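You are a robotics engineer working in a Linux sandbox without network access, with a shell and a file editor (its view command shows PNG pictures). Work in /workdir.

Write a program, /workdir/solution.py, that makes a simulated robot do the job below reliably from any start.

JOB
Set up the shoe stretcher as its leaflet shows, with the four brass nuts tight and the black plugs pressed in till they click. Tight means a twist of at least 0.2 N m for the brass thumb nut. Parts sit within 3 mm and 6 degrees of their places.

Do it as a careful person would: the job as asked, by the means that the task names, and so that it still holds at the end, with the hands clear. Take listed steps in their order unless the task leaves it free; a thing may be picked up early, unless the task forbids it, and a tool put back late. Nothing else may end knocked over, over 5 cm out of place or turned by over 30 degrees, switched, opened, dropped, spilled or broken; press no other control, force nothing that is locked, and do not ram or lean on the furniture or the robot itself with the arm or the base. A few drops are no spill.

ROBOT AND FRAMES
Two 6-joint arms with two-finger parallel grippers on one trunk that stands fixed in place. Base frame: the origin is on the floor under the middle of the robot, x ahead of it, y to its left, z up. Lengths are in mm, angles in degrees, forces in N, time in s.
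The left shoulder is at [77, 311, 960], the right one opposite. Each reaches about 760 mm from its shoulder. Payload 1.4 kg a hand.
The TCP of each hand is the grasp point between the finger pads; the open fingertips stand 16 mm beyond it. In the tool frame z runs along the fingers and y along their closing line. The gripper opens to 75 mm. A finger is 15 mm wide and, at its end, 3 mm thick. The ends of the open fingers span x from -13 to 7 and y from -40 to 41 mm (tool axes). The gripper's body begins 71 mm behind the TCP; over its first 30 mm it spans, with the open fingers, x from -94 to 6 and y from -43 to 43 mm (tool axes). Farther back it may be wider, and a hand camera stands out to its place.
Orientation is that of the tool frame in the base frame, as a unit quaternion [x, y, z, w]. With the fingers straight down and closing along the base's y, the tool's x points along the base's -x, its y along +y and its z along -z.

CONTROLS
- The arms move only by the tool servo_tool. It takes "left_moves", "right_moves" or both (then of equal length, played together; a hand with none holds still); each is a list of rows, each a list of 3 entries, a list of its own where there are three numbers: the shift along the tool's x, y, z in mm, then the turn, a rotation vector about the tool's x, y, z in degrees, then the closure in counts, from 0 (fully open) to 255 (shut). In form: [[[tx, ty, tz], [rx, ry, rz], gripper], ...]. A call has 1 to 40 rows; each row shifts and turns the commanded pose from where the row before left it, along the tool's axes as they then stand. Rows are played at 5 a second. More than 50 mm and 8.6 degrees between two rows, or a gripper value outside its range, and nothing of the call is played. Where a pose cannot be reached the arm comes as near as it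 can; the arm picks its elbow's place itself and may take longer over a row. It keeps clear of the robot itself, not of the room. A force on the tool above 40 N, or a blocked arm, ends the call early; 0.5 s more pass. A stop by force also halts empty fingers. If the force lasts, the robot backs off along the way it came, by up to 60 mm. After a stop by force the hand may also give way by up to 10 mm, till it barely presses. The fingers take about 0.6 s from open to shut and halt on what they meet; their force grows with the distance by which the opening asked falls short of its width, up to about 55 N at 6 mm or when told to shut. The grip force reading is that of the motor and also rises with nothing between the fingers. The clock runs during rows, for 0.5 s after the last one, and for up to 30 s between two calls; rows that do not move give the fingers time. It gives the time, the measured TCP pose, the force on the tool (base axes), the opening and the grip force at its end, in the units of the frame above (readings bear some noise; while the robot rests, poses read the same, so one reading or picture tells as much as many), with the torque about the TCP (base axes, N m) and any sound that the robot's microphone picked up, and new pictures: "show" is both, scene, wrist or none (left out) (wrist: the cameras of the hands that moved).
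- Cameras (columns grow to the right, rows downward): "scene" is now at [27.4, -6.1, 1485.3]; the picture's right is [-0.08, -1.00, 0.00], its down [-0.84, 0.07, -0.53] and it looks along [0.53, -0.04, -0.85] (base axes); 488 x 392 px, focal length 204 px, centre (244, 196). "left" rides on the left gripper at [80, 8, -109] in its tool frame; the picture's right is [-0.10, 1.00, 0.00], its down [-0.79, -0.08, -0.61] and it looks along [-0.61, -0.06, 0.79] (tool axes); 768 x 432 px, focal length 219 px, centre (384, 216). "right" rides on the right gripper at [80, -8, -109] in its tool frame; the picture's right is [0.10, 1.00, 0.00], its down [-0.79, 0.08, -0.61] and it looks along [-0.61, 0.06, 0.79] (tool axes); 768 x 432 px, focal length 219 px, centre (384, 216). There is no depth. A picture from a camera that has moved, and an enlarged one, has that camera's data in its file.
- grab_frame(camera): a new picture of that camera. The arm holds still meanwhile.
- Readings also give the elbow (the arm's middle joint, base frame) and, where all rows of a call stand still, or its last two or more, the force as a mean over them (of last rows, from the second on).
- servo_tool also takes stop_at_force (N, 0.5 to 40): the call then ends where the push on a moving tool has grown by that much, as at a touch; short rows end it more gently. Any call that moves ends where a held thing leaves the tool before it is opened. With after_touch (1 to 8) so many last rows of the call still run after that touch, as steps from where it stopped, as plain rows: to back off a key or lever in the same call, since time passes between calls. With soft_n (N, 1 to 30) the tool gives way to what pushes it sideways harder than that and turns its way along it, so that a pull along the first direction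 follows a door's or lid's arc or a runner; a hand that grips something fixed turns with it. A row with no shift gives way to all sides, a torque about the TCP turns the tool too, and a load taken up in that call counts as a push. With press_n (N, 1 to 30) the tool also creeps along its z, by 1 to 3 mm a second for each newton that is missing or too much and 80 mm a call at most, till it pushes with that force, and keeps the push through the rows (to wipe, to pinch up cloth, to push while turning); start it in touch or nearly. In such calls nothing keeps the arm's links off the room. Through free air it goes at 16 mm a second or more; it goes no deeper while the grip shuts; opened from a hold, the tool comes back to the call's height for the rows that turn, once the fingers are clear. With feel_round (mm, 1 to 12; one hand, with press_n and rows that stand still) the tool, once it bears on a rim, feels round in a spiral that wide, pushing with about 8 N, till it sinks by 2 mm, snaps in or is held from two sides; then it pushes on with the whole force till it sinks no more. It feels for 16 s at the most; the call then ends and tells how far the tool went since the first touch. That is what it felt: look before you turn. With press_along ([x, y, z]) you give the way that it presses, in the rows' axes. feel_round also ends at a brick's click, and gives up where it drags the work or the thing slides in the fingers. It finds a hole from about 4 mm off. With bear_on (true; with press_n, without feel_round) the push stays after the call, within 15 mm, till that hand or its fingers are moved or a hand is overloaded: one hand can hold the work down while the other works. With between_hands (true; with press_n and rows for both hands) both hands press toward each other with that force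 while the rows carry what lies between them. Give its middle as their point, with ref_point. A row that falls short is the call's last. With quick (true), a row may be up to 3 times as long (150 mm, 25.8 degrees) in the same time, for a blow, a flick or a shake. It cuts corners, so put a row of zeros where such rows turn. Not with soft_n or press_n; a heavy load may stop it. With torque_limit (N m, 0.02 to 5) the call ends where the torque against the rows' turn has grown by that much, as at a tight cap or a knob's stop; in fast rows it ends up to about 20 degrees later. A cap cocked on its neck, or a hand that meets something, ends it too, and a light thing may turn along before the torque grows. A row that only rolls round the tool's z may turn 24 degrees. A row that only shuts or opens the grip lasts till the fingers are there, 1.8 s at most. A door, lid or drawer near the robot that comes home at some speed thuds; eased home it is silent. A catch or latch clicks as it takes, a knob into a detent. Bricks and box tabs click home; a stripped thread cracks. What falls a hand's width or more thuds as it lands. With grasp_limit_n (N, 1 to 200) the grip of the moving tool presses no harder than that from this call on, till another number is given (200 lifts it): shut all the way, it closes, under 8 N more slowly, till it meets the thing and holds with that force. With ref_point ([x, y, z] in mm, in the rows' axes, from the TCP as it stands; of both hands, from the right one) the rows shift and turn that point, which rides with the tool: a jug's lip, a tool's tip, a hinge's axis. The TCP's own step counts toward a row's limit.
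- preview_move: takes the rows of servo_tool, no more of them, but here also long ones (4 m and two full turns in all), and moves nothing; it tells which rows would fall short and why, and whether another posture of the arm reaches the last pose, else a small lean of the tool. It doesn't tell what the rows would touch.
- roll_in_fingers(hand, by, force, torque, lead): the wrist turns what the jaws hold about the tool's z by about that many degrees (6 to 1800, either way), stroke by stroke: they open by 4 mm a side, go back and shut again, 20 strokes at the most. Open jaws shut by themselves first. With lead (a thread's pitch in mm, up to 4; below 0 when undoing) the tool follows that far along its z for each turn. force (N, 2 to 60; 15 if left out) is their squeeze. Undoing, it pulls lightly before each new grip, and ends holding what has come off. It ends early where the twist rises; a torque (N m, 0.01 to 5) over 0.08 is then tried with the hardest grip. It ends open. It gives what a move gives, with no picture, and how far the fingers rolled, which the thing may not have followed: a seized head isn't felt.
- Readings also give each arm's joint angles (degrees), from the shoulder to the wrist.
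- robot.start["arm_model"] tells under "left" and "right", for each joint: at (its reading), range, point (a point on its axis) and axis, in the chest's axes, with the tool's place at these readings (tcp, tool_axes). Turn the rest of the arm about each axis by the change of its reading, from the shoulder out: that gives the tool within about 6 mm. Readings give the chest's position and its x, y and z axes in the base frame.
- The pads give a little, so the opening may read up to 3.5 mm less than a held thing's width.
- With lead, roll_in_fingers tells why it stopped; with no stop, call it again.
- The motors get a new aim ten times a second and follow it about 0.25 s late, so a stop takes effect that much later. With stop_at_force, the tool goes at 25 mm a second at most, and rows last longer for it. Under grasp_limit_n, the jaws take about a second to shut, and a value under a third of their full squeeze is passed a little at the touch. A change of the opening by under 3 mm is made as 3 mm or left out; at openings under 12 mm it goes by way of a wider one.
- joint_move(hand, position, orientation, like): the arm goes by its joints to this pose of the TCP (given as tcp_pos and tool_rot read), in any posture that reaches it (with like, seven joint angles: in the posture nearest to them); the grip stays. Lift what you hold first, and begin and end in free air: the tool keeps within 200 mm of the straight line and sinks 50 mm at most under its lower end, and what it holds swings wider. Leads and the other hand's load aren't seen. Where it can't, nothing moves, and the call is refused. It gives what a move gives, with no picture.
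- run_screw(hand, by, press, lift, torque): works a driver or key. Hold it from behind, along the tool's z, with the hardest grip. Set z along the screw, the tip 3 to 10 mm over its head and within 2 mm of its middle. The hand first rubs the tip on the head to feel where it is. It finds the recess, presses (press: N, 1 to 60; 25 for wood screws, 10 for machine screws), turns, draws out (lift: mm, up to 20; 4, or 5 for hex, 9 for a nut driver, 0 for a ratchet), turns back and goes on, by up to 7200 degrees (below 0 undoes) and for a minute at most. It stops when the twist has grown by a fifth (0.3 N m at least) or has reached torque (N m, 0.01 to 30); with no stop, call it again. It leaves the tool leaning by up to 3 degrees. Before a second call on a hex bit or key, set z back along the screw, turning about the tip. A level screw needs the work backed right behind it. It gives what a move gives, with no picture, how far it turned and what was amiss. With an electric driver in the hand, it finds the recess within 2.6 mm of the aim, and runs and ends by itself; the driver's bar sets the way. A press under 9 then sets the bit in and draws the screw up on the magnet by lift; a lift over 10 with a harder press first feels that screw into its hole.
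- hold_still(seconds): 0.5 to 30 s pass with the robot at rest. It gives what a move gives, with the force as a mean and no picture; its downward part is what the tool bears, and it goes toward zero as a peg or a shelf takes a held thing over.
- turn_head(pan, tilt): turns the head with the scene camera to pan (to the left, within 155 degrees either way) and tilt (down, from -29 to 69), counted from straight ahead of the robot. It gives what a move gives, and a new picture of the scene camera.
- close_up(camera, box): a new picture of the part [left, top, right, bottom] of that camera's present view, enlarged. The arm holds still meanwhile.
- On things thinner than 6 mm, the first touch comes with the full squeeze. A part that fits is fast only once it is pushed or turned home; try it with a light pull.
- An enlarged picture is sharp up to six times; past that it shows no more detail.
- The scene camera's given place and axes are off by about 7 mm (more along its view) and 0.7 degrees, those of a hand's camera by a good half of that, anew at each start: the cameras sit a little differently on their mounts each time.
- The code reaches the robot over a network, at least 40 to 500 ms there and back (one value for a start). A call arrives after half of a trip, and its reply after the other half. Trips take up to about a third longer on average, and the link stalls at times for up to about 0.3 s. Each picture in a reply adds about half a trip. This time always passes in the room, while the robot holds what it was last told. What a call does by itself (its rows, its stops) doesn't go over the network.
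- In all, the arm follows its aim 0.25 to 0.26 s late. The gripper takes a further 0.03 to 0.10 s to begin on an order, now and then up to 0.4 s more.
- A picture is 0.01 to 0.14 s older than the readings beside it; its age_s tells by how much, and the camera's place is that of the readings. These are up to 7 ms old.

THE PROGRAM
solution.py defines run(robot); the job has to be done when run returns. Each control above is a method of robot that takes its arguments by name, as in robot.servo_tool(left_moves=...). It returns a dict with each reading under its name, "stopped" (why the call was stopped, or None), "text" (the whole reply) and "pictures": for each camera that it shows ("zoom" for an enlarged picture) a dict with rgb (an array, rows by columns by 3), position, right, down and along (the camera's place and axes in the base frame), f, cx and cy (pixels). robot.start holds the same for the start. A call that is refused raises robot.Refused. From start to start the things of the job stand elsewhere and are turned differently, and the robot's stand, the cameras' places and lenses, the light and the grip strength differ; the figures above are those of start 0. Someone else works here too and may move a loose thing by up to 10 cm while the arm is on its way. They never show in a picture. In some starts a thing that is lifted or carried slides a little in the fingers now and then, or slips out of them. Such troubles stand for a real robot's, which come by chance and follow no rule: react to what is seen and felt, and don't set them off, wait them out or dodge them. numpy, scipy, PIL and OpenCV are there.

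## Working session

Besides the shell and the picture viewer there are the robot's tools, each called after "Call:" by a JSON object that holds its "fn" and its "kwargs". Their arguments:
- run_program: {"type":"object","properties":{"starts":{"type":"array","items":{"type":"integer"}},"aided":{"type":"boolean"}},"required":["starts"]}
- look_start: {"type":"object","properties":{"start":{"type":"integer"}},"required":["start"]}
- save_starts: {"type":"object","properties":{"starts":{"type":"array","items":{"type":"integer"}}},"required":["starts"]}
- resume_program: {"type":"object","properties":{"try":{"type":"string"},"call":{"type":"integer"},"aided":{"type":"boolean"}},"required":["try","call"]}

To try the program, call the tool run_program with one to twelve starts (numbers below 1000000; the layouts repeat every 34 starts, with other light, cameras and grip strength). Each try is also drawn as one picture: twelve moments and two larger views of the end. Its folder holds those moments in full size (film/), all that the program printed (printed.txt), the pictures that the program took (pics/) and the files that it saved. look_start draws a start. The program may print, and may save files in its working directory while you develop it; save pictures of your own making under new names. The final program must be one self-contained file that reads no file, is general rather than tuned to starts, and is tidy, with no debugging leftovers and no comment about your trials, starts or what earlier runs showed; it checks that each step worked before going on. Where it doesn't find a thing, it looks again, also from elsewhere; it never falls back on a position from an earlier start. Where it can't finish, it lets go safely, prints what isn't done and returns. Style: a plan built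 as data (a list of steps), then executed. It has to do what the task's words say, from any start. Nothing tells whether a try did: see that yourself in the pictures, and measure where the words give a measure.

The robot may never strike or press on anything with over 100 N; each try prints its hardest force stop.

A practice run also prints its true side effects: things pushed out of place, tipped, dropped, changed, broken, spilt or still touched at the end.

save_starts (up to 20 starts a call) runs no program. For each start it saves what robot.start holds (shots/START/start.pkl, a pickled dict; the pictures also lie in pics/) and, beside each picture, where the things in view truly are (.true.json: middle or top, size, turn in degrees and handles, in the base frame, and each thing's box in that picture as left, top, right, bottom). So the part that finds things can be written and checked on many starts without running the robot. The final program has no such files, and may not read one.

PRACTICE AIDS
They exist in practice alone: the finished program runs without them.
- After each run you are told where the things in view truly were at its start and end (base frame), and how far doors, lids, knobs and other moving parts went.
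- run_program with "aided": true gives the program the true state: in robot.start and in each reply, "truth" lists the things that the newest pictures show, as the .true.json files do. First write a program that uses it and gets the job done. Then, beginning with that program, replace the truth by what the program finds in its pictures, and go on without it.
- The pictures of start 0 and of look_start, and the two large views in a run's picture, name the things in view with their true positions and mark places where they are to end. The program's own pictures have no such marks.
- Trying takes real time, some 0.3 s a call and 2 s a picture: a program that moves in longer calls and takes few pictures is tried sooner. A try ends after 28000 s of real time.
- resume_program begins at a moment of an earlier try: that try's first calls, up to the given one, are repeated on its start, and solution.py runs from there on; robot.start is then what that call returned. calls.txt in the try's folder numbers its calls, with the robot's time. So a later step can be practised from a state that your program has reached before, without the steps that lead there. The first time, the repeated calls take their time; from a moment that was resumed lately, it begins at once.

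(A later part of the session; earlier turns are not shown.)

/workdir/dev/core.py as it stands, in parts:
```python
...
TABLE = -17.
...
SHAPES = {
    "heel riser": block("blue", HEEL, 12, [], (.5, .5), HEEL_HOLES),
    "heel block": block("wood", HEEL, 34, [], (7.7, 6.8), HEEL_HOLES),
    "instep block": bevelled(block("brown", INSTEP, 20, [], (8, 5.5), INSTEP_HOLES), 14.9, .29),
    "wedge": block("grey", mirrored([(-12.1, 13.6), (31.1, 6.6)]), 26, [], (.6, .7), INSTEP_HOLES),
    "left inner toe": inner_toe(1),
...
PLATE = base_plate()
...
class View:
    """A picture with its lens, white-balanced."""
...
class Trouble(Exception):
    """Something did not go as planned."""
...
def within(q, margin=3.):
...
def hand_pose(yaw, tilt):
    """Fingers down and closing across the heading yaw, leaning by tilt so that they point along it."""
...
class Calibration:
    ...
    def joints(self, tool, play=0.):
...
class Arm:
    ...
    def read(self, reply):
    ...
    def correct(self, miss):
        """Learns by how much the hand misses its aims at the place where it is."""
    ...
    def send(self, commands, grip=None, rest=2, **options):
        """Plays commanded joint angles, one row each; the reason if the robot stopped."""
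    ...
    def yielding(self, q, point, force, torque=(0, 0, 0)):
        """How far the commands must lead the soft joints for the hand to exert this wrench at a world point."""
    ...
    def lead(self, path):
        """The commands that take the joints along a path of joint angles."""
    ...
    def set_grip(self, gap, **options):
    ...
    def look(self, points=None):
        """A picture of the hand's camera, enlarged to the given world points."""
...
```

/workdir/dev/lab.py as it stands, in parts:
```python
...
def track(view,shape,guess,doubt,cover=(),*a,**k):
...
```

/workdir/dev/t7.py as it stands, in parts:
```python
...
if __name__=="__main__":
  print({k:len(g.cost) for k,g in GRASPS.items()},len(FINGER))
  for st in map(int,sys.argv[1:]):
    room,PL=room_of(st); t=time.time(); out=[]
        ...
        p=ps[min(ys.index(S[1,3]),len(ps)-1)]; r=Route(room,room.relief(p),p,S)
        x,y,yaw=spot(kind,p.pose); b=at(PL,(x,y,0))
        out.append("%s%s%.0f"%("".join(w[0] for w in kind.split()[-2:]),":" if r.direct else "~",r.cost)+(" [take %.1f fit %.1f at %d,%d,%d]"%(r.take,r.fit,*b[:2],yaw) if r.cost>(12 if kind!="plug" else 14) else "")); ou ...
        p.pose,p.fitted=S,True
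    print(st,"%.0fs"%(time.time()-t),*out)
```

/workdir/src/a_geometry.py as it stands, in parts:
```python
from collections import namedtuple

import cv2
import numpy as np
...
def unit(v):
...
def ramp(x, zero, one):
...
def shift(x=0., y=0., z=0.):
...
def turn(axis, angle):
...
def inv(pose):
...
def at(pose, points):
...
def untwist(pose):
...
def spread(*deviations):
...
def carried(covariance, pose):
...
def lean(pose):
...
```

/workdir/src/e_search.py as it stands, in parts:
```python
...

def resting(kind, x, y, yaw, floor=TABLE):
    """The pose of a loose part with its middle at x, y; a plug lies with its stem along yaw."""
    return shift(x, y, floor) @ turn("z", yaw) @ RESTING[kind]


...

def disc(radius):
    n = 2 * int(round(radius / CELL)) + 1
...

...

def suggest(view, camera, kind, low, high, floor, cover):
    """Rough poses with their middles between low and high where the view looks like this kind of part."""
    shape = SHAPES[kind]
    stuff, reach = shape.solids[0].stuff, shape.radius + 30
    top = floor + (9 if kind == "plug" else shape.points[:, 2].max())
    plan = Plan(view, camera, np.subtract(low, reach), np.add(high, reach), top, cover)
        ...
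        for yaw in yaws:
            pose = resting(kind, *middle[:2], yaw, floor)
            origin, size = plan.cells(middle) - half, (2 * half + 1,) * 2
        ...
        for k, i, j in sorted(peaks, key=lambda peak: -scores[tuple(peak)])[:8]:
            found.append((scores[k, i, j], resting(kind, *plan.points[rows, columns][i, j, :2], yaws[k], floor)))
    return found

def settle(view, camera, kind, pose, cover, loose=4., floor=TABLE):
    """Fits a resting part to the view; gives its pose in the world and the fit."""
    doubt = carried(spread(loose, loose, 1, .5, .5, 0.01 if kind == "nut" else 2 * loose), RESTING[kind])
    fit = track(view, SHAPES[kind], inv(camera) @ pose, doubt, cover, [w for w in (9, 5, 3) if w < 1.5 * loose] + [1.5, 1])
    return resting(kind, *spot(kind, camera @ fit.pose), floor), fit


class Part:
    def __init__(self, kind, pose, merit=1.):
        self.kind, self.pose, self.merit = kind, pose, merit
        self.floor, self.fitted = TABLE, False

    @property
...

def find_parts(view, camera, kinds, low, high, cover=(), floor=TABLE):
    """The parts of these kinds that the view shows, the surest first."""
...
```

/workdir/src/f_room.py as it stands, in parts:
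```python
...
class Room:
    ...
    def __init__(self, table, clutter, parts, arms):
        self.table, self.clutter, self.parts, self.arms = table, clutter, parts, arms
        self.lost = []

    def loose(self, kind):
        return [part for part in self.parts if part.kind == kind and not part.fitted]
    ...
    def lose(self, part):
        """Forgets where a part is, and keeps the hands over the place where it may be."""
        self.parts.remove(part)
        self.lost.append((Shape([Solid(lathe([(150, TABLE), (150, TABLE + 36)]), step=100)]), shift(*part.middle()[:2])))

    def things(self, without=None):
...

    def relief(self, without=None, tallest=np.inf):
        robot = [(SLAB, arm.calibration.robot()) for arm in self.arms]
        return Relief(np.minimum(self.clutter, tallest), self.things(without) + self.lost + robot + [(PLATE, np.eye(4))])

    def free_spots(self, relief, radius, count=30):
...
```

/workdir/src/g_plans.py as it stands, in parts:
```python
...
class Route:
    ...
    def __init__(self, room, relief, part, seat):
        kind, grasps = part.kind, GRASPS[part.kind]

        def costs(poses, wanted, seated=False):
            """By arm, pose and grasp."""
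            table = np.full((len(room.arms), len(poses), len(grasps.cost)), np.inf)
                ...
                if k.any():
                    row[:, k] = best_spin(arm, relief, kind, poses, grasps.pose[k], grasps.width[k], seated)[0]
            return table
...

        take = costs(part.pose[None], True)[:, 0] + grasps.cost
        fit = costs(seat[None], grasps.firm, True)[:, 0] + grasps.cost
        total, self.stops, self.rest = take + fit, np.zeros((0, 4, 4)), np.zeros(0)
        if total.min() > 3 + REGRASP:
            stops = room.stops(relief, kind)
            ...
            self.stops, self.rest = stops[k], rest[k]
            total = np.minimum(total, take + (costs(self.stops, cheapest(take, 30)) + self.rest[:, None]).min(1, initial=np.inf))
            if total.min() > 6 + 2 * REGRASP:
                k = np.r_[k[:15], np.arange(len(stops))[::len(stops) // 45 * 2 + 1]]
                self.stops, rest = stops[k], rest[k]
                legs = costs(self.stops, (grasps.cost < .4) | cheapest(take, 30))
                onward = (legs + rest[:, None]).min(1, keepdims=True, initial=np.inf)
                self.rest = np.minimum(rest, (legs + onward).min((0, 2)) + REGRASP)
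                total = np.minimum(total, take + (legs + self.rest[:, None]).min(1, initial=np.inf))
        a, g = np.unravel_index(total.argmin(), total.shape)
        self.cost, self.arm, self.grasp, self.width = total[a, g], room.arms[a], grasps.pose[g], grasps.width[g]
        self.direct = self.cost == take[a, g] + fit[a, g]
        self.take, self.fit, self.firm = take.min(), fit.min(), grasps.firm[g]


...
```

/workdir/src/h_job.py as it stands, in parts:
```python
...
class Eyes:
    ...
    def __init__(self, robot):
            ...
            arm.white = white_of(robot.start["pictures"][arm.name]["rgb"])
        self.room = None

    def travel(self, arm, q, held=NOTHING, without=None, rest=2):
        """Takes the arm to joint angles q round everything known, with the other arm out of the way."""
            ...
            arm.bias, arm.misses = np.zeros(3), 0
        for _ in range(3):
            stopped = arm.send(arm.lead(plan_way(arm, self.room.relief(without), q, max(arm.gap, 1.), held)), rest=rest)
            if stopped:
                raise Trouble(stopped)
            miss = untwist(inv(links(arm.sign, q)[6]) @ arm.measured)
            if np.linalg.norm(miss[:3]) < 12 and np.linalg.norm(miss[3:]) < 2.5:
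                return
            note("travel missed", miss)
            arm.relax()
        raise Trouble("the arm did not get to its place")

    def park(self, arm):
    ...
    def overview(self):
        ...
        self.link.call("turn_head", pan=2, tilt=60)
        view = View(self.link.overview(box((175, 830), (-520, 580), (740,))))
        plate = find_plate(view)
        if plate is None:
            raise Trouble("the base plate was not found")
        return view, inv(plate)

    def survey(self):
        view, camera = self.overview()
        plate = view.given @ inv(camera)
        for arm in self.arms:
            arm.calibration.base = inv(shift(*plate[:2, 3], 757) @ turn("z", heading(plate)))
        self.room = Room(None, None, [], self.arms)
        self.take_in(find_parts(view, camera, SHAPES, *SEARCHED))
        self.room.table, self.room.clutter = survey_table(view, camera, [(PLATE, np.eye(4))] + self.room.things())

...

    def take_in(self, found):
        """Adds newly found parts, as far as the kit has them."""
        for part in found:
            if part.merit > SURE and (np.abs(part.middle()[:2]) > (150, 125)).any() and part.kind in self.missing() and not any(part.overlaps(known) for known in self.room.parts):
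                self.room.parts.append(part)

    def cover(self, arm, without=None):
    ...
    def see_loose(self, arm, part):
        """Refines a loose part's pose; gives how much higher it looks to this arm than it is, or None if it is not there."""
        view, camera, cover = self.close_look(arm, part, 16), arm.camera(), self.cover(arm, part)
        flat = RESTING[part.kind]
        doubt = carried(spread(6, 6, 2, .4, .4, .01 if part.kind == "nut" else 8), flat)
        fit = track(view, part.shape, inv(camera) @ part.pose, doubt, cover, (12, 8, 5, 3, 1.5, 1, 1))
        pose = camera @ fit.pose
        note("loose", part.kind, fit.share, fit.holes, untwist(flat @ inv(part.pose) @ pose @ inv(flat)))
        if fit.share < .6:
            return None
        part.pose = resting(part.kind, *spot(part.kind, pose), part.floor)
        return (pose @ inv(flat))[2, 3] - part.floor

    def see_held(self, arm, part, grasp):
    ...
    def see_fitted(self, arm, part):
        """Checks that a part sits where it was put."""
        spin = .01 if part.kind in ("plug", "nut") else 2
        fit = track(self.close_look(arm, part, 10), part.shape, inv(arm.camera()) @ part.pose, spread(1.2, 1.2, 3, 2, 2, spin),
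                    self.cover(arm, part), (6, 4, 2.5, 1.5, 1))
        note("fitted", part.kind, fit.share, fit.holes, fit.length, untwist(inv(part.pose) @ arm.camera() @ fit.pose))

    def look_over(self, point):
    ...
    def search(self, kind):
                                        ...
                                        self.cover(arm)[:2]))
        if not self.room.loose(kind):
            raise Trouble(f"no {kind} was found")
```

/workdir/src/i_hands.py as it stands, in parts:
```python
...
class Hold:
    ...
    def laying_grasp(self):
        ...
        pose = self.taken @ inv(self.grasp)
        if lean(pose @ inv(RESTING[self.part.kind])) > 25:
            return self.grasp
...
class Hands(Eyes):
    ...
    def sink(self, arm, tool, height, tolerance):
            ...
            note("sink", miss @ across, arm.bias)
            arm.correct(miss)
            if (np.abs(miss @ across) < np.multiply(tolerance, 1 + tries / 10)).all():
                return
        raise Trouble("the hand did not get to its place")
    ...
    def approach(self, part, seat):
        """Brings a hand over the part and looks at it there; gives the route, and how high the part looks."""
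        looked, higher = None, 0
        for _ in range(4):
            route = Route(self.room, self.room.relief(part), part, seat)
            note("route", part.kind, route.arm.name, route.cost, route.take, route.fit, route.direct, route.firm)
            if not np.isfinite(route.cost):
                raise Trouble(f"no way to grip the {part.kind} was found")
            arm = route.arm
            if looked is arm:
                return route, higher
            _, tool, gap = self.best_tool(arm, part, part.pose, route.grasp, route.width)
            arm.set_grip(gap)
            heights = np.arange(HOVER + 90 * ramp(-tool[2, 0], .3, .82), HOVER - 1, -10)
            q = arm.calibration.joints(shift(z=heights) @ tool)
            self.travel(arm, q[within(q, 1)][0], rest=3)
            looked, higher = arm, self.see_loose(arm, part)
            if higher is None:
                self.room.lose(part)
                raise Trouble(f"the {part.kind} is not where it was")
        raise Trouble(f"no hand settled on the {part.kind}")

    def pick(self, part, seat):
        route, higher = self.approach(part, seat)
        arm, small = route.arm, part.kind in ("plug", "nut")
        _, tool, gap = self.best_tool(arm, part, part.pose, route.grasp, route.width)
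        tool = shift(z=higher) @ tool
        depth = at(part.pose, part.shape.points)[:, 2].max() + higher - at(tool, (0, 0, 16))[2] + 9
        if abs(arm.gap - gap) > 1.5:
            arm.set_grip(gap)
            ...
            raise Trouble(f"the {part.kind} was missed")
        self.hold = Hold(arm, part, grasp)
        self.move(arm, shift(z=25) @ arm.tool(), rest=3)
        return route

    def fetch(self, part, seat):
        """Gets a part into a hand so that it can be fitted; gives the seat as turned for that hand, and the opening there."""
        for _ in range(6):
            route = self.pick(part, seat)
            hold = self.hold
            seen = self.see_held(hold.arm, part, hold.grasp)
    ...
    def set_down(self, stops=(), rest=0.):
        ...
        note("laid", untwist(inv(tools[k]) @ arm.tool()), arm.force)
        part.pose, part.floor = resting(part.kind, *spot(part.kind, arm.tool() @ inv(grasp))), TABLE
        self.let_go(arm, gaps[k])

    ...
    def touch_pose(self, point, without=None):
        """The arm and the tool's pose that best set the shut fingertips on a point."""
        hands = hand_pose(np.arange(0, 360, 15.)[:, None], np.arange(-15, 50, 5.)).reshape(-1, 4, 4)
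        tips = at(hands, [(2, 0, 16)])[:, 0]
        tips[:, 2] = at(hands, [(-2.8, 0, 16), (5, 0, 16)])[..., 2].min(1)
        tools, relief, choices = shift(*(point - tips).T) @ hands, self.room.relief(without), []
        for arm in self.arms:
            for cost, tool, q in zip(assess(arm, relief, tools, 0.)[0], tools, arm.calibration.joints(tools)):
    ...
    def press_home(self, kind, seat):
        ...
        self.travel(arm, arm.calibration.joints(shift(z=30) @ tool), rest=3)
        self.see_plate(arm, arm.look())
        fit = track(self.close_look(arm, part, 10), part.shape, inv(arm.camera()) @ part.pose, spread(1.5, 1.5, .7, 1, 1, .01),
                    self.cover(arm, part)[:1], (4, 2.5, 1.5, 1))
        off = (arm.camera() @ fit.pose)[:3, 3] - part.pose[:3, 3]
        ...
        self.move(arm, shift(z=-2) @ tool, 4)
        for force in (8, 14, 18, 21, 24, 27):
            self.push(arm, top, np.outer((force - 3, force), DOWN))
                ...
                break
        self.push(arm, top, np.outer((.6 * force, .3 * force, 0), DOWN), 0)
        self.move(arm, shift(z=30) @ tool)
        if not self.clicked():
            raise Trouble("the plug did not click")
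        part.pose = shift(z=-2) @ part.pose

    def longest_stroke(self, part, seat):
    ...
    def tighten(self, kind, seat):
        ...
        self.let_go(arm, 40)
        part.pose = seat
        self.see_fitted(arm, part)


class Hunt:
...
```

```bash
cd /workdir && python3 - <<'E'
def sub(f,*pairs):
    s=open('src/'+f).read()
    for a,b in zip(pairs[::2],pairs[1::2]):
        assert s.count(a)==1,(f,a,s.count(a))
        s=s.replace(a,b)
    open('src/'+f,'w').write(s)
open('dev/ed.py','w').write('''def sub(f,*pairs):
    s=open('/workdir/src/'+f).read()
    for a,b in zip(pairs[::2],pairs[1::2]):
        assert s.count(a)==1,(f,a,s.count(a))
        s=s.replace(a,b)
    open('/workdir/src/'+f,'w').write(s)
''')
sub('e_search.py',
'''def resting(kind, x, y, yaw, floor=TABLE):''','''def resting(kind, x, y, yaw):''',
'''shift(x, y, floor) @ turn("z", yaw) @ RESTING[kind]''','''shift(x, y, TABLE) @ turn("z", yaw) @ RESTING[kind]''',
'''def disc(radius):''','''def tipped(angle):
    """The pose of a plug that leans on its dome, in the frame of one that lies flat at that place."""
    pose = turn("y", -90 - angle) @ shift(z=-4)
    return inv(RESTING["plug"]) @ shift(z=-at(pose, SHAPES["plug"].points)[:, 2].min()) @ pose


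def disc(radius):''',
'''def suggest(view, camera, kind, low, high, floor, cover):''','''def suggest(view, camera, kind, low, high, cover):''',
'''top = floor + (9''','''top = TABLE + (9''',
'''resting(kind, *middle[:2], yaw, floor)''','''resting(kind, *middle[:2], yaw)''',
'''[i, j, :2], yaws[k], floor)))''','''[i, j, :2], yaws[k])))''',
'''def settle(view, camera, kind, pose, cover, loose=4., floor=TABLE):
    """Fits a resting part to the view; gives its pose in the world and the fit."""
    doubt = carried(spread(loose, loose, 1, .5, .5, 0.01 if kind == "nut" else 2 * loose), RESTING[kind])
    fit = track(view, SHAPES[kind], inv(camera) @ pose, doubt, cover, [w for w in (9, 5, 3) if w < 1.5 * loose] + [1.5, 1])
    return resting(kind, *spot(kind, camera @ fit.pose), floor), fit
''','''def settle(view, camera, kind, flat, cover, widths=(5, 3, 1.5, 1), tip=np.eye(4)):
    """Fits a part that rests on the table to the view; gives its flat pose in the world and the fit."""
    doubt = carried(spread(5, 5, .5, .4, .4, .01 if kind == "nut" else 10), RESTING[kind] @ tip)
    fit = track(view, SHAPES[kind], inv(camera) @ flat @ tip, doubt, cover, widths)
    return resting(kind, *spot(kind, camera @ fit.pose @ inv(tip))), fit
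''',
'''        self.floor, self.fitted = TABLE, False
''','''        self.tip, self.fitted = np.eye(4), False
''',
'''def find_parts(view, camera, kinds, low, high, cover=(), floor=TABLE):''','''def find_parts(view, camera, kinds, low, high, cover=()):''',
'''low, high, floor, cover):
            pose, fit = settle(view, camera, kind, pose, cover, floor=floor)''','''low, high, cover):
            pose, fit = settle(view, camera, kind, pose, cover)''',
)
sub('f_room.py',
'''        self.lost = []

''','''        self.lost, self.denied = [], []

''',
'''        self.parts.remove(part)
''','''        self.parts.remove(part)
        self.denied.append(part.middle())
''',
'''    def relief(self, without=None, tallest=np.inf):
        robot = [(SLAB, arm.calibration.robot()) for arm in self.arms]
        return Relief(np.minimum(self.clutter, tallest), self.things(without) + self.lost + robot + [(PLATE, np.eye(4))])
''','''    def relief(self, without=None):
        robot = [(SLAB, arm.calibration.robot()) for arm in self.arms]
        return Relief(self.clutter, self.things(without) + self.lost + robot + [(PLATE, np.eye(4))])

    def on_table(self, points):
        cells = np.clip((points[..., :2] - AREA[0]) / CELL, 0, np.subtract(self.table.shape, 1)).astype(int)
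        return cv2.dilate(np.uint8(self.table), disc(14))[cells[..., 0], cells[..., 1]] > 0
''')
sub('g_plans.py',
'''        kind, grasps = part.kind, GRASPS[part.kind]

''','''        kind, grasps = part.kind, GRASPS[part.kind]
        holds = inv(part.tip) @ grasps.pose

''',
'''        def costs(poses, wanted, seated=False):
            """By arm, pose and grasp."""''','''        def costs(poses, wanted, holds=grasps.pose, seated=False):
            """By arm, pose and grasp."""''',
'''poses, grasps.pose[k], grasps.width[k], seated)[0]''','''poses, holds[k], grasps.width[k], seated)[0]''',
'''        take = costs(part.pose[None], True)[:, 0] + grasps.cost
        fit = costs(seat[None], grasps.firm, True)[:, 0] + grasps.cost
        total, self.stops, self.rest = take + fit, np.zeros((0, 4, 4)), np.zeros(0)
''','''        def laying():
            return (costs(shift(z=3) @ self.stops, cheapest(take, 30), holds) + self.rest[:, None]).min(1, initial=np.inf)

        take = costs(part.pose[None], True, holds)[:, 0] + grasps.cost
        fit = costs(seat[None], grasps.firm, seated=True)[:, 0] + grasps.cost
        total = take + (fit if lean(part.tip) < 1 else np.inf)
        self.stops, self.rest = np.zeros((0, 4, 4)), np.zeros(0)
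''',
'''            total = np.minimum(total, take + (costs(self.stops, cheapest(take, 30)) + self.rest[:, None]).min(1, initial=np.inf))
''','''            total = np.minimum(total, take + laying())
''',
'''(grasps.cost < .4) | cheapest(take, 30))''','''grasps.cost < .4)''',
'''                total = np.minimum(total, take + (legs + self.rest[:, None]).min(1, initial=np.inf))
''','''                total = np.minimum(total, take + laying())
''',
'''room.arms[a], grasps.pose[g], grasps.width[g]
        self.direct = self.cost == take[a, g] + fit[a, g]
        self.take, self.fit, self.firm = take.min(), fit.min(), grasps.firm[g]
''','''room.arms[a], holds[g], grasps.width[g]
        self.firm = grasps.firm[g] and lean(part.tip) < 1
        _, self.tool, self.gap = (x[0, 0] for x in best_spin(self.arm, relief, kind, part.pose[None], holds[g, None], self.width))


def tips_on(point, tilts):
    """Tool poses that set the lowest edge of the shut fingertips on a point."""
    hands = hand_pose(np.arange(0, 360, 15.)[:, None], np.array(tilts, float)).reshape(-1, 4, 4)
    tips = at(hands, [(2, 0, 16)])[:, 0]
    tips[:, 2] = at(hands, [(-2.8, 0, 16), (5, 0, 16)])[..., 2].min(1)
    return shift(*(point - tips).T) @ hands


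class Drag:
    """The cheapest way to slide a part to where it can be gripped: with the fingertips in a hole, or a finger laid on a plug."""

    COST, SHUT = 9., -3.
    WAYS = (turn("z", np.arange(0, 360, 15.))[:, None, :3, 0] * np.array([25, 45, 80, 130, 190])[:, None]).reshape(-1, 3)

    def __init__(self, room, relief, part):
        self.cost, self.gap = np.inf, 0.
        tools, ways = self.contacts(part), self.free_ways(room, relief, part)
        grasps = GRASPS[part.kind]
        k = grasps.cost < .5
        ends = shift(*ways.T) @ part.pose @ inv(part.tip)
        onward = np.min([best_spin(arm, relief, part.kind, ends, grasps.pose[k], grasps.width[k])[0].min(1)
                         for arm in room.arms], 0) + np.linalg.norm(ways, axis=1) / 40
        best = np.argsort(onward)[:12]
        for arm in room.arms:
            first = assess(arm, relief, tools, self.SHUT, 25)[0]
            easy = tools[np.argsort(first)[:20]]
            for way, rest in zip(ways[best], onward[best]):
                cost = assess(arm, relief, shift(*np.linspace(0 * way, way, 9).T)[:, None] @ easy, self.SHUT, 25)[0].max(0)
                if self.COST + rest + cost.min() < self.cost:
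                    self.cost, self.arm, self.tool, self.way = self.COST + rest + cost.min(), arm, easy[cost.argmin()], way

    @staticmethod
    def contacts(part):
        if part.kind == "plug":
            hands = hand_pose(np.arange(0, 360, 5.)[:, None], np.arange(52, 68, 3.)).reshape(-1, 4, 4)
            top = at(part.pose, (0, 0, 4)) + (0, 0, 9)
            return np.vstack([shift(*top) @ hands @ turn("z", 90 * side) @ shift(5, -6 * side, -2) for side in (1, -1)])
        holes = at(part.pose, [(x, y, part.shape.top(x) - 2) for x, y, _ in part.shape.holes])
        return np.vstack([tips_on(hole, (-30, -22, -15, 15, 22, 30, 40)) for hole in holes])

    def free_ways(self, room, relief, part):
        points = at(part.pose, SURFACES[part.kind]) + np.linspace(0, 1, 12)[:, None, None, None] * self.WAYS[:, None]
        overlaps = (relief.heights.ravel()[relief.cells(points)] > 10 * TABLE + 20).sum(-1)
        return self.WAYS[(overlaps <= overlaps[0]).all(0) & (overlaps[-1] == 0) & room.on_table(part.middle() + self.WAYS)]
''')
sub('h_job.py',
'''        view = View(self.link.overview(box((175, 830), (-520, 580), (740,))))
        plate = find_plate(view)
        if plate is None:
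            raise Trouble("the base plate was not found")
        return view, inv(plate)

    def survey(self):
        view, camera = self.overview()
        plate = view.given @ inv(camera)
''','''        return View(self.link.overview(box((175, 830), (-520, 580), (740,))))

    def survey(self):
        view = self.overview()
        plate = find_plate(view)
        if plate is None:
            raise Trouble("the base plate was not found")
        self.head, plate = inv(plate), view.given @ plate
''',
'''        self.take_in(find_parts(view, camera, SHAPES, *SEARCHED))
        self.room.table, self.room.clutter = survey_table(view, camera, ''','''        self.take_in(find_parts(view, self.head, SHAPES, *SEARCHED))
        self.room.table, self.room.clutter = survey_table(view, self.head, ''',
'''        self.room = None

''','''        self.room = self.head = None

''',
'''    def take_in(self, found):
        """Adds newly found parts, as far as the kit has them."""
        for part in found:
            if part.merit > SURE and (np.abs(part.middle()[:2]) > (150, 125)).any() and part.kind in self.missing() and not any(part.overlaps(known) for known in self.room.parts):
                self.room.parts.append(part)
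''','''    def take_in(self, found, least=SURE):
        """Adds newly found parts as far as the kit has them, doubting places where a part was looked for in vain."""
        def merit(part):
            return part.merit - .25 * sum(np.linalg.norm(place - part.middle()) < 8 for place in self.room.denied)

        for part in sorted(found, key=merit, reverse=True):
            new = (np.abs(part.middle()[:2]) > (150, 125)).any() and not any(map(part.overlaps, self.room.parts))
            if new and merit(part) > least and part.kind in self.missing():
                self.room.parts.append(part)
''',
'''        """Refines a loose part's pose; gives how much higher it looks to this arm than it is, or None if it is not there."""
        view, camera, cover = self.close_look(arm, part, 16), arm.camera(), self.cover(arm, part)
        flat = RESTING[part.kind]
        doubt = carried(spread(6, 6, 2, .4, .4, .01 if part.kind == "nut" else 8), flat)
        fit = track(view, part.shape, inv(camera) @ part.pose, doubt, cover, (12, 8, 5, 3, 1.5, 1, 1))
        pose = camera @ fit.pose
        note("loose", part.kind, fit.share, fit.holes, untwist(flat @ inv(part.pose) @ pose @ inv(flat)))
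        if fit.share < .6:
            return None
        part.pose = resting(part.kind, *spot(part.kind, pose), part.floor)
        return (pose @ inv(flat))[2, 3] - part.floor
''','''        """Refines a loose part's pose; tells whether the part is there."""
        view, camera, cover = self.close_look(arm, part, 16), arm.camera(), self.cover(arm, part)
        flat, fit = settle(view, camera, part.kind, part.pose @ inv(part.tip), cover, (12, 8, 5, 3, 1.5, 1, 1), part.tip)
        choices = [(fit.share, flat, part.tip)]
        if part.kind == "plug" and .1 < fit.share < .9:
            x, y, _ = spot("plug", flat)
            for tip, yaw in product(map(tipped, (0, 30, 68, 90)), range(0, 360, 30)):
                flat, fit = settle(view, camera, "plug", resting("plug", x, y, yaw), cover, (7, 4, 2.5, 1.5, 1), tip)
                choices.append((fit.share - lean(tip) / 2000, flat, tip))
        share, flat, tip = max(choices, key=lambda choice: choice[0])
        note("loose", part.kind, share, float(lean(tip)), np.subtract(spot(part.kind, flat), spot(part.kind, part.pose @ inv(part.tip))))
        if share > .6:
            part.pose, part.tip = flat @ tip, tip
        return share > .6
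''',
'''        """Checks that a part sits where it was put."""
        spin = .01 if part.kind in ("plug", "nut") else 2
        fit = track(self.close_look(arm, part, 10), part.shape, inv(arm.camera()) @ part.pose, spread(1.2, 1.2, 3, 2, 2, spin),
                    self.cover(arm, part), (6, 4, 2.5, 1.5, 1))
        note("fitted", part.kind, fit.share, fit.holes, fit.length, untwist(inv(part.pose) @ arm.camera() @ fit.pose))
''','''        """How far a part sits above where it was put; looks from elsewhere before it gives the part up."""
        doubt = spread(.5, .5, 3, 1, 1, .01) if part.kind in ("plug", "nut") else spread(1.2, 1.2, 3, 2, 2, 2)
        for again in (False, True):
            arm = again and self.look_over(part.middle()) or arm
            view = self.close_look(arm, part, 16)
            for height in (1.5, 9, 17, 27, 35, 47):
                fit = track(view, part.shape, inv(arm.camera()) @ shift(z=height) @ part.pose, doubt, self.cover(arm, part),
                            (6, 4, 2.5, 1.5, 1))
                off = untwist(inv(part.pose) @ arm.camera() @ fit.pose)
                note("fitted", part.kind, fit.share, fit.holes, fit.length, off)
                if fit.share > (.45 if height < 2 else .65) and np.linalg.norm(off[:2]) < 5:
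                    return off[2] - 1.5
        self.room.lose(part)
        raise Trouble(f"the {part.kind} is not on its seat")
''',
'''        view, camera = self.overview()
        self.take_in(find_parts(view, camera, self.missing(), *SEARCHED))
''','''        found = find_parts(self.overview(), self.head, self.missing(), *SEARCHED)
        self.take_in(found)
''',
'''        if not self.room.loose(kind):
            raise Trouble(f"no {kind} was found")
''','''        self.take_in([part for part in found if part.kind == kind], SURE if self.room.loose(kind) else .85)
        if not self.room.loose(kind):
            raise Trouble(f"no {kind} was found")
''')
sub('a_geometry.py','from collections import namedtuple\n','from collections import namedtuple\nfrom itertools import product\n')
sub('i_hands.py',
'''        if lean(pose @ inv(RESTING[self.part.kind])) > 25:''','''        if lean(pose @ inv(RESTING[self.part.kind])) > (10 if self.part.kind == "plug" else 25):''',
'''            arm.correct(miss)
            if (np.abs(miss @ across) < np.multiply(tolerance, 1 + tries / 10)).all():
''','''            if 0 < miss[2] < 3.5 and arm.force[2] > 10:
                miss[2] = 0
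            arm.correct(miss)
            if (np.abs(miss @ across) < np.multiply(tolerance, 1 + tries / 10)).all():
''',
'''        """Brings a hand over the part and looks at it there; gives the route, and how high the part looks."""
        looked, higher = None, 0
        for _ in range(4):
            route = Route(self.room, self.room.relief(part), part, seat)
            note("route", part.kind, route.arm.name, route.cost, route.take, route.fit, route.direct, route.firm)
            if not np.isfinite(route.cost):
                raise Trouble(f"no way to grip the {part.kind} was found")
            arm = route.arm
            if looked is arm:
                return route, higher
            _, tool, gap = self.best_tool(arm, part, part.pose, route.grasp, route.width)
            arm.set_grip(gap)
            heights = np.arange(HOVER + 90 * ramp(-tool[2, 0], .3, .82), HOVER - 1, -10)
            q = arm.calibration.joints(shift(z=heights) @ tool)
            self.travel(arm, q[within(q, 1)][0], rest=3)
            looked, higher = arm, self.see_loose(arm, part)
            if higher is None:
                self.room.lose(part)
''','''        """Brings a hand over the part and looks at it there; gives the route that it is to take, or a drag."""
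        looked = None
        for _ in range(5):
            relief = self.room.relief(part)
            move = Route(self.room, relief, part, seat)
            if move.cost > Drag.COST + 4 + 4 * (part.kind == "plug"):
                move = min(move, Drag(self.room, relief, part), key=lambda move: move.cost)
            if not np.isfinite(move.cost):
                raise Trouble(f"no way to grip the {part.kind} was found")
            arm = move.arm
            note("route", part.kind, arm.name, move.cost, getattr(move, "way", None), getattr(move, "firm", None))
            if looked is arm:
                return move
            arm.set_grip(max(move.gap, 25))
            heights = np.arange(HOVER + 90 * ramp(-move.tool[2, 0], .3, .82), 19, -10)
            q = arm.calibration.joints(shift(z=heights) @ move.tool)
            self.travel(arm, q[within(q, 1).argmax()], rest=3)
            looked = arm
            if not self.see_loose(arm, part):
                self.room.lose(part)
''',
'''    def pick(self, part, seat):
        route, higher = self.approach(part, seat)
        arm, small = route.arm, part.kind in ("plug", "nut")
        _, tool, gap = self.best_tool(arm, part, part.pose, route.grasp, route.width)
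        tool = shift(z=higher) @ tool
        depth = at(part.pose, part.shape.points)[:, 2].max() + higher - at(tool, (0, 0, 16))[2] + 9
''','''    def drag(self, part, drag):
        arm, tool = drag.arm, drag.tool
        arm.set_grip(0, rest=5)
        self.travel(arm, arm.calibration.joints(shift(z=25) @ tool), rest=1)
        self.sink(arm, shift(z=7) @ tool, 18, (1.6, 1.6, 2.5))
        self.move(arm, shift(z=-2) @ tool, 4)
        start = arm.tool()
        note("drag from", start[:3, 3] - tool[:3, 3], arm.force)
        steps = np.linspace(0, 1, int(np.linalg.norm(drag.way) / 4))[:, None]
        path = arm.calibration.joints(shift(*(steps * drag.way).T) @ start)
        points = at(start, (0, 0, 16)) + steps * drag.way
        stopped = arm.send(arm.lead(path) + [arm.yielding(q, point, 3.5 * DOWN + 1.5 * unit(drag.way)) for q, point in zip(path, points)])
        note("dragged", stopped, arm.tool()[:3, 3] - start[:3, 3], arm.force)
        part.pose = shift(*(arm.tool() - start)[:2, 3]) @ part.pose
        self.move(arm, shift(z=30) @ arm.tool(), 6)

    def pick(self, part, route):
        arm, tool, gap, small = route.arm, route.tool, route.gap, part.kind in ("plug", "nut")
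        depth = at(part.pose, part.shape.points)[:, 2].max() - at(tool, (0, 0, 16))[2] + 9
''',
'''        self.hold = Hold(arm, part, grasp)
        self.move(arm, shift(z=25) @ arm.tool(), rest=3)
        return route
''','''        self.hold, part.tip = Hold(arm, part, grasp), np.eye(4)
        self.move(arm, shift(z=25) @ arm.tool(), rest=3)
''',
'''        for _ in range(6):
            route = self.pick(part, seat)
''','''        for _ in range(8):
            route = self.approach(part, seat)
            if isinstance(route, Drag):
                self.drag(part, route)
                continue
            self.pick(part, route)
''',
'''        part.pose, part.floor = resting(part.kind, *spot(part.kind, arm.tool() @ inv(grasp))), TABLE
''','''        part.pose = resting(part.kind, *spot(part.kind, arm.tool() @ inv(grasp)))
''',
'''        if stopped:
            raise Trouble(stopped)

    def shake(''','''        if stopped and "blocked" not in stopped:
            raise Trouble(stopped)

    def shake(''',
'''        for _ in range(3):
            self.thread_on(pitched)
            if self.work_down(seat, pitched) < 4:
                break
            self.move(arm, shift(z=catches(kind, seat)[0] + 20) @ pitched @ self.hold.grasp)
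        else:
            raise Trouble(f"the {kind} sticks on its pins")
        part.pose, part.fitted = seat, True
        self.let_go(arm, gap)
        self.see_fitted(arm, part)
''','''        grasp = self.hold.grasp
        for _ in range(4):
            self.thread_on(pitched)
            if self.work_down(seat, pitched) < 4:
                part.pose, part.fitted, grasp = seat, True, self.hold.grasp
                self.let_go(arm, gap)
                height = self.see_fitted(arm, part)
                if height < 4:
                    return
                part.pose, part.fitted = shift(z=height) @ seat, False
                self.travel(arm, arm.calibration.joints(shift(z=HOVER) @ part.pose @ grasp))
                self.sink(arm, part.pose @ grasp, HOVER, (3, 2, 2))
                arm.set_grip(0, rest=6)
                self.hold = Hold(arm, part, grasp)
            self.move(arm, shift(z=catches(kind, seat)[0] + 20) @ pitched @ self.hold.grasp)
        raise Trouble(f"the {kind} sticks on its pins")
'''.replace("        grasp = self.hold.grasp\n","",1),
'''        hands = hand_pose(np.arange(0, 360, 15.)[:, None], np.arange(-15, 50, 5.)).reshape(-1, 4, 4)
        tips = at(hands, [(2, 0, 16)])[:, 0]
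        tips[:, 2] = at(hands, [(-2.8, 0, 16), (5, 0, 16)])[..., 2].min(1)
        tools, relief, choices = shift(*(point - tips).T) @ hands, self.room.relief(without), []
''','''        tools, relief, choices = tips_on(point, range(-15, 50, 5)), self.room.relief(without), []
''',
'''        for force in (8, 14, 18, 21, 24, 27):''','''        for force in (8, 13, 17, 20, 23, 26):''',
'''        self.push(arm, top, np.outer((.6 * force, .3 * force, 0), DOWN), 0)
''','''        self.push(arm, top, np.outer((.6, .3, 0), max(arm.force[2], 0) * DOWN), 0)
''',
'''        part.pose = shift(z=-2) @ part.pose
''','''        part.pose = shift(z=-2) @ part.pose
''',
'''        self.see_plate(arm, arm.look())
        self.see_fitted(arm, part)
''','''        self.see_plate(arm, arm.look())
''',
'''        part.pose = seat
        self.see_fitted(arm, part)
''','''        part.pose = seat
        if self.see_fitted(arm, part) > 4:
            raise Trouble("the nut is tight but not down")
''')
E
python3 build.py && python3 - <<'E'
s=open('/workdir/dev/t7.py').read()
i=s.index("        x,y,yaw=spot"); j=s.index("        p.pose,p.fitted=S,True")
s=s[:i]+'''        x,y,yaw=spot(kind,p.pose); b=at(PL,(x,y,0))
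        if r.cost>11: out.append("%s:%.0f@%d,%d,%d"%("".join(w[0] for w in kind.split()[-2:]),r.cost,*b[:2],yaw))
        if r.cost>13+4*(kind=="plug"):
            d=Drag(room,room.relief(p),p); out.append("[drag %.0f"%d.cost)
            if np.isfinite(d.cost):
                p.pose=shift(*d.way)@p.pose; out.append("%s %s tilt %.0f q%s then %.0f]"%(d.arm.name,d.way[:2].round(),180-lean(d.tool),d.arm.calibration.joints(d.tool).round(),Route(room,room.relief(p),p,S).cost))
'''+s[j:]
s=s.replace("  print({k:len(g.cost) for k,g in GRASPS.items()},len(FINGER))\n","")
open('/workdir/dev/t7.py','w').write(s)
E
cd dev; (python3 t7.py 1 3 6 7 8 > /tmp/a.txt 2>&1 &  python3 t7.py 12 13 14 15 16 11 > /tmp/b.txt 2>&1; wait); cat /tmp/a.txt /tmp/b.txt
```

```text
1 4s p:inf@789,-377,44 [drag inf ib:12@733,-295,112
3 12s w:18@195,-369,18 [drag 12 right [ 40. -69.] tilt 30 q[-37.  35. 125.  50.  86.   7.] then 2] n:17@199,-69,0 [drag 24 right [ -0. -80.] tilt 15 q[ 39.  19. 144.  14.  75.  99.] then 3]
6 5s p:inf@262,109,-58 [drag inf
7 20s hr:inf@284,140,-7 [drag 10 right [-6. 24.] tilt 15 q[61. 57. 67. 40. 90.  1.] then 1] hb:inf@192,226,92 [drag 11 left [45.  0.] tilt 15 q[ 15.  17. 140.  36.  82.  29.] then 4] n:inf@204,39,0 [drag 16 left [ 0. 80.] tilt 15 q[ 44.  22. 138.  15.  75. 104.] then 2] n:24@205,-22,0 [drag inf
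8 4s ib:12@745,-440,145
12 4s w:13@754,435,-18 ib:13@756,-268,-104
13 4s p:inf@787,-276,162 [drag 16 right [-80.   0.] tilt 58 q[  2.  84.  41.  -5.  79. -97.] then 7]
14 4s hr:26@207,191,-107 [drag 11 left [39. 22.] tilt 15 q[ 15.  18. 146.  23.  77.  60.] then 4]
15 4s hr:28@398,91,3 [drag 10 left [ 6. 24.] tilt 15 q[ 31.  39. 102.  23.  90.  -0.] then 1]
16 4s p:15@257,104,-119
11 4s
```

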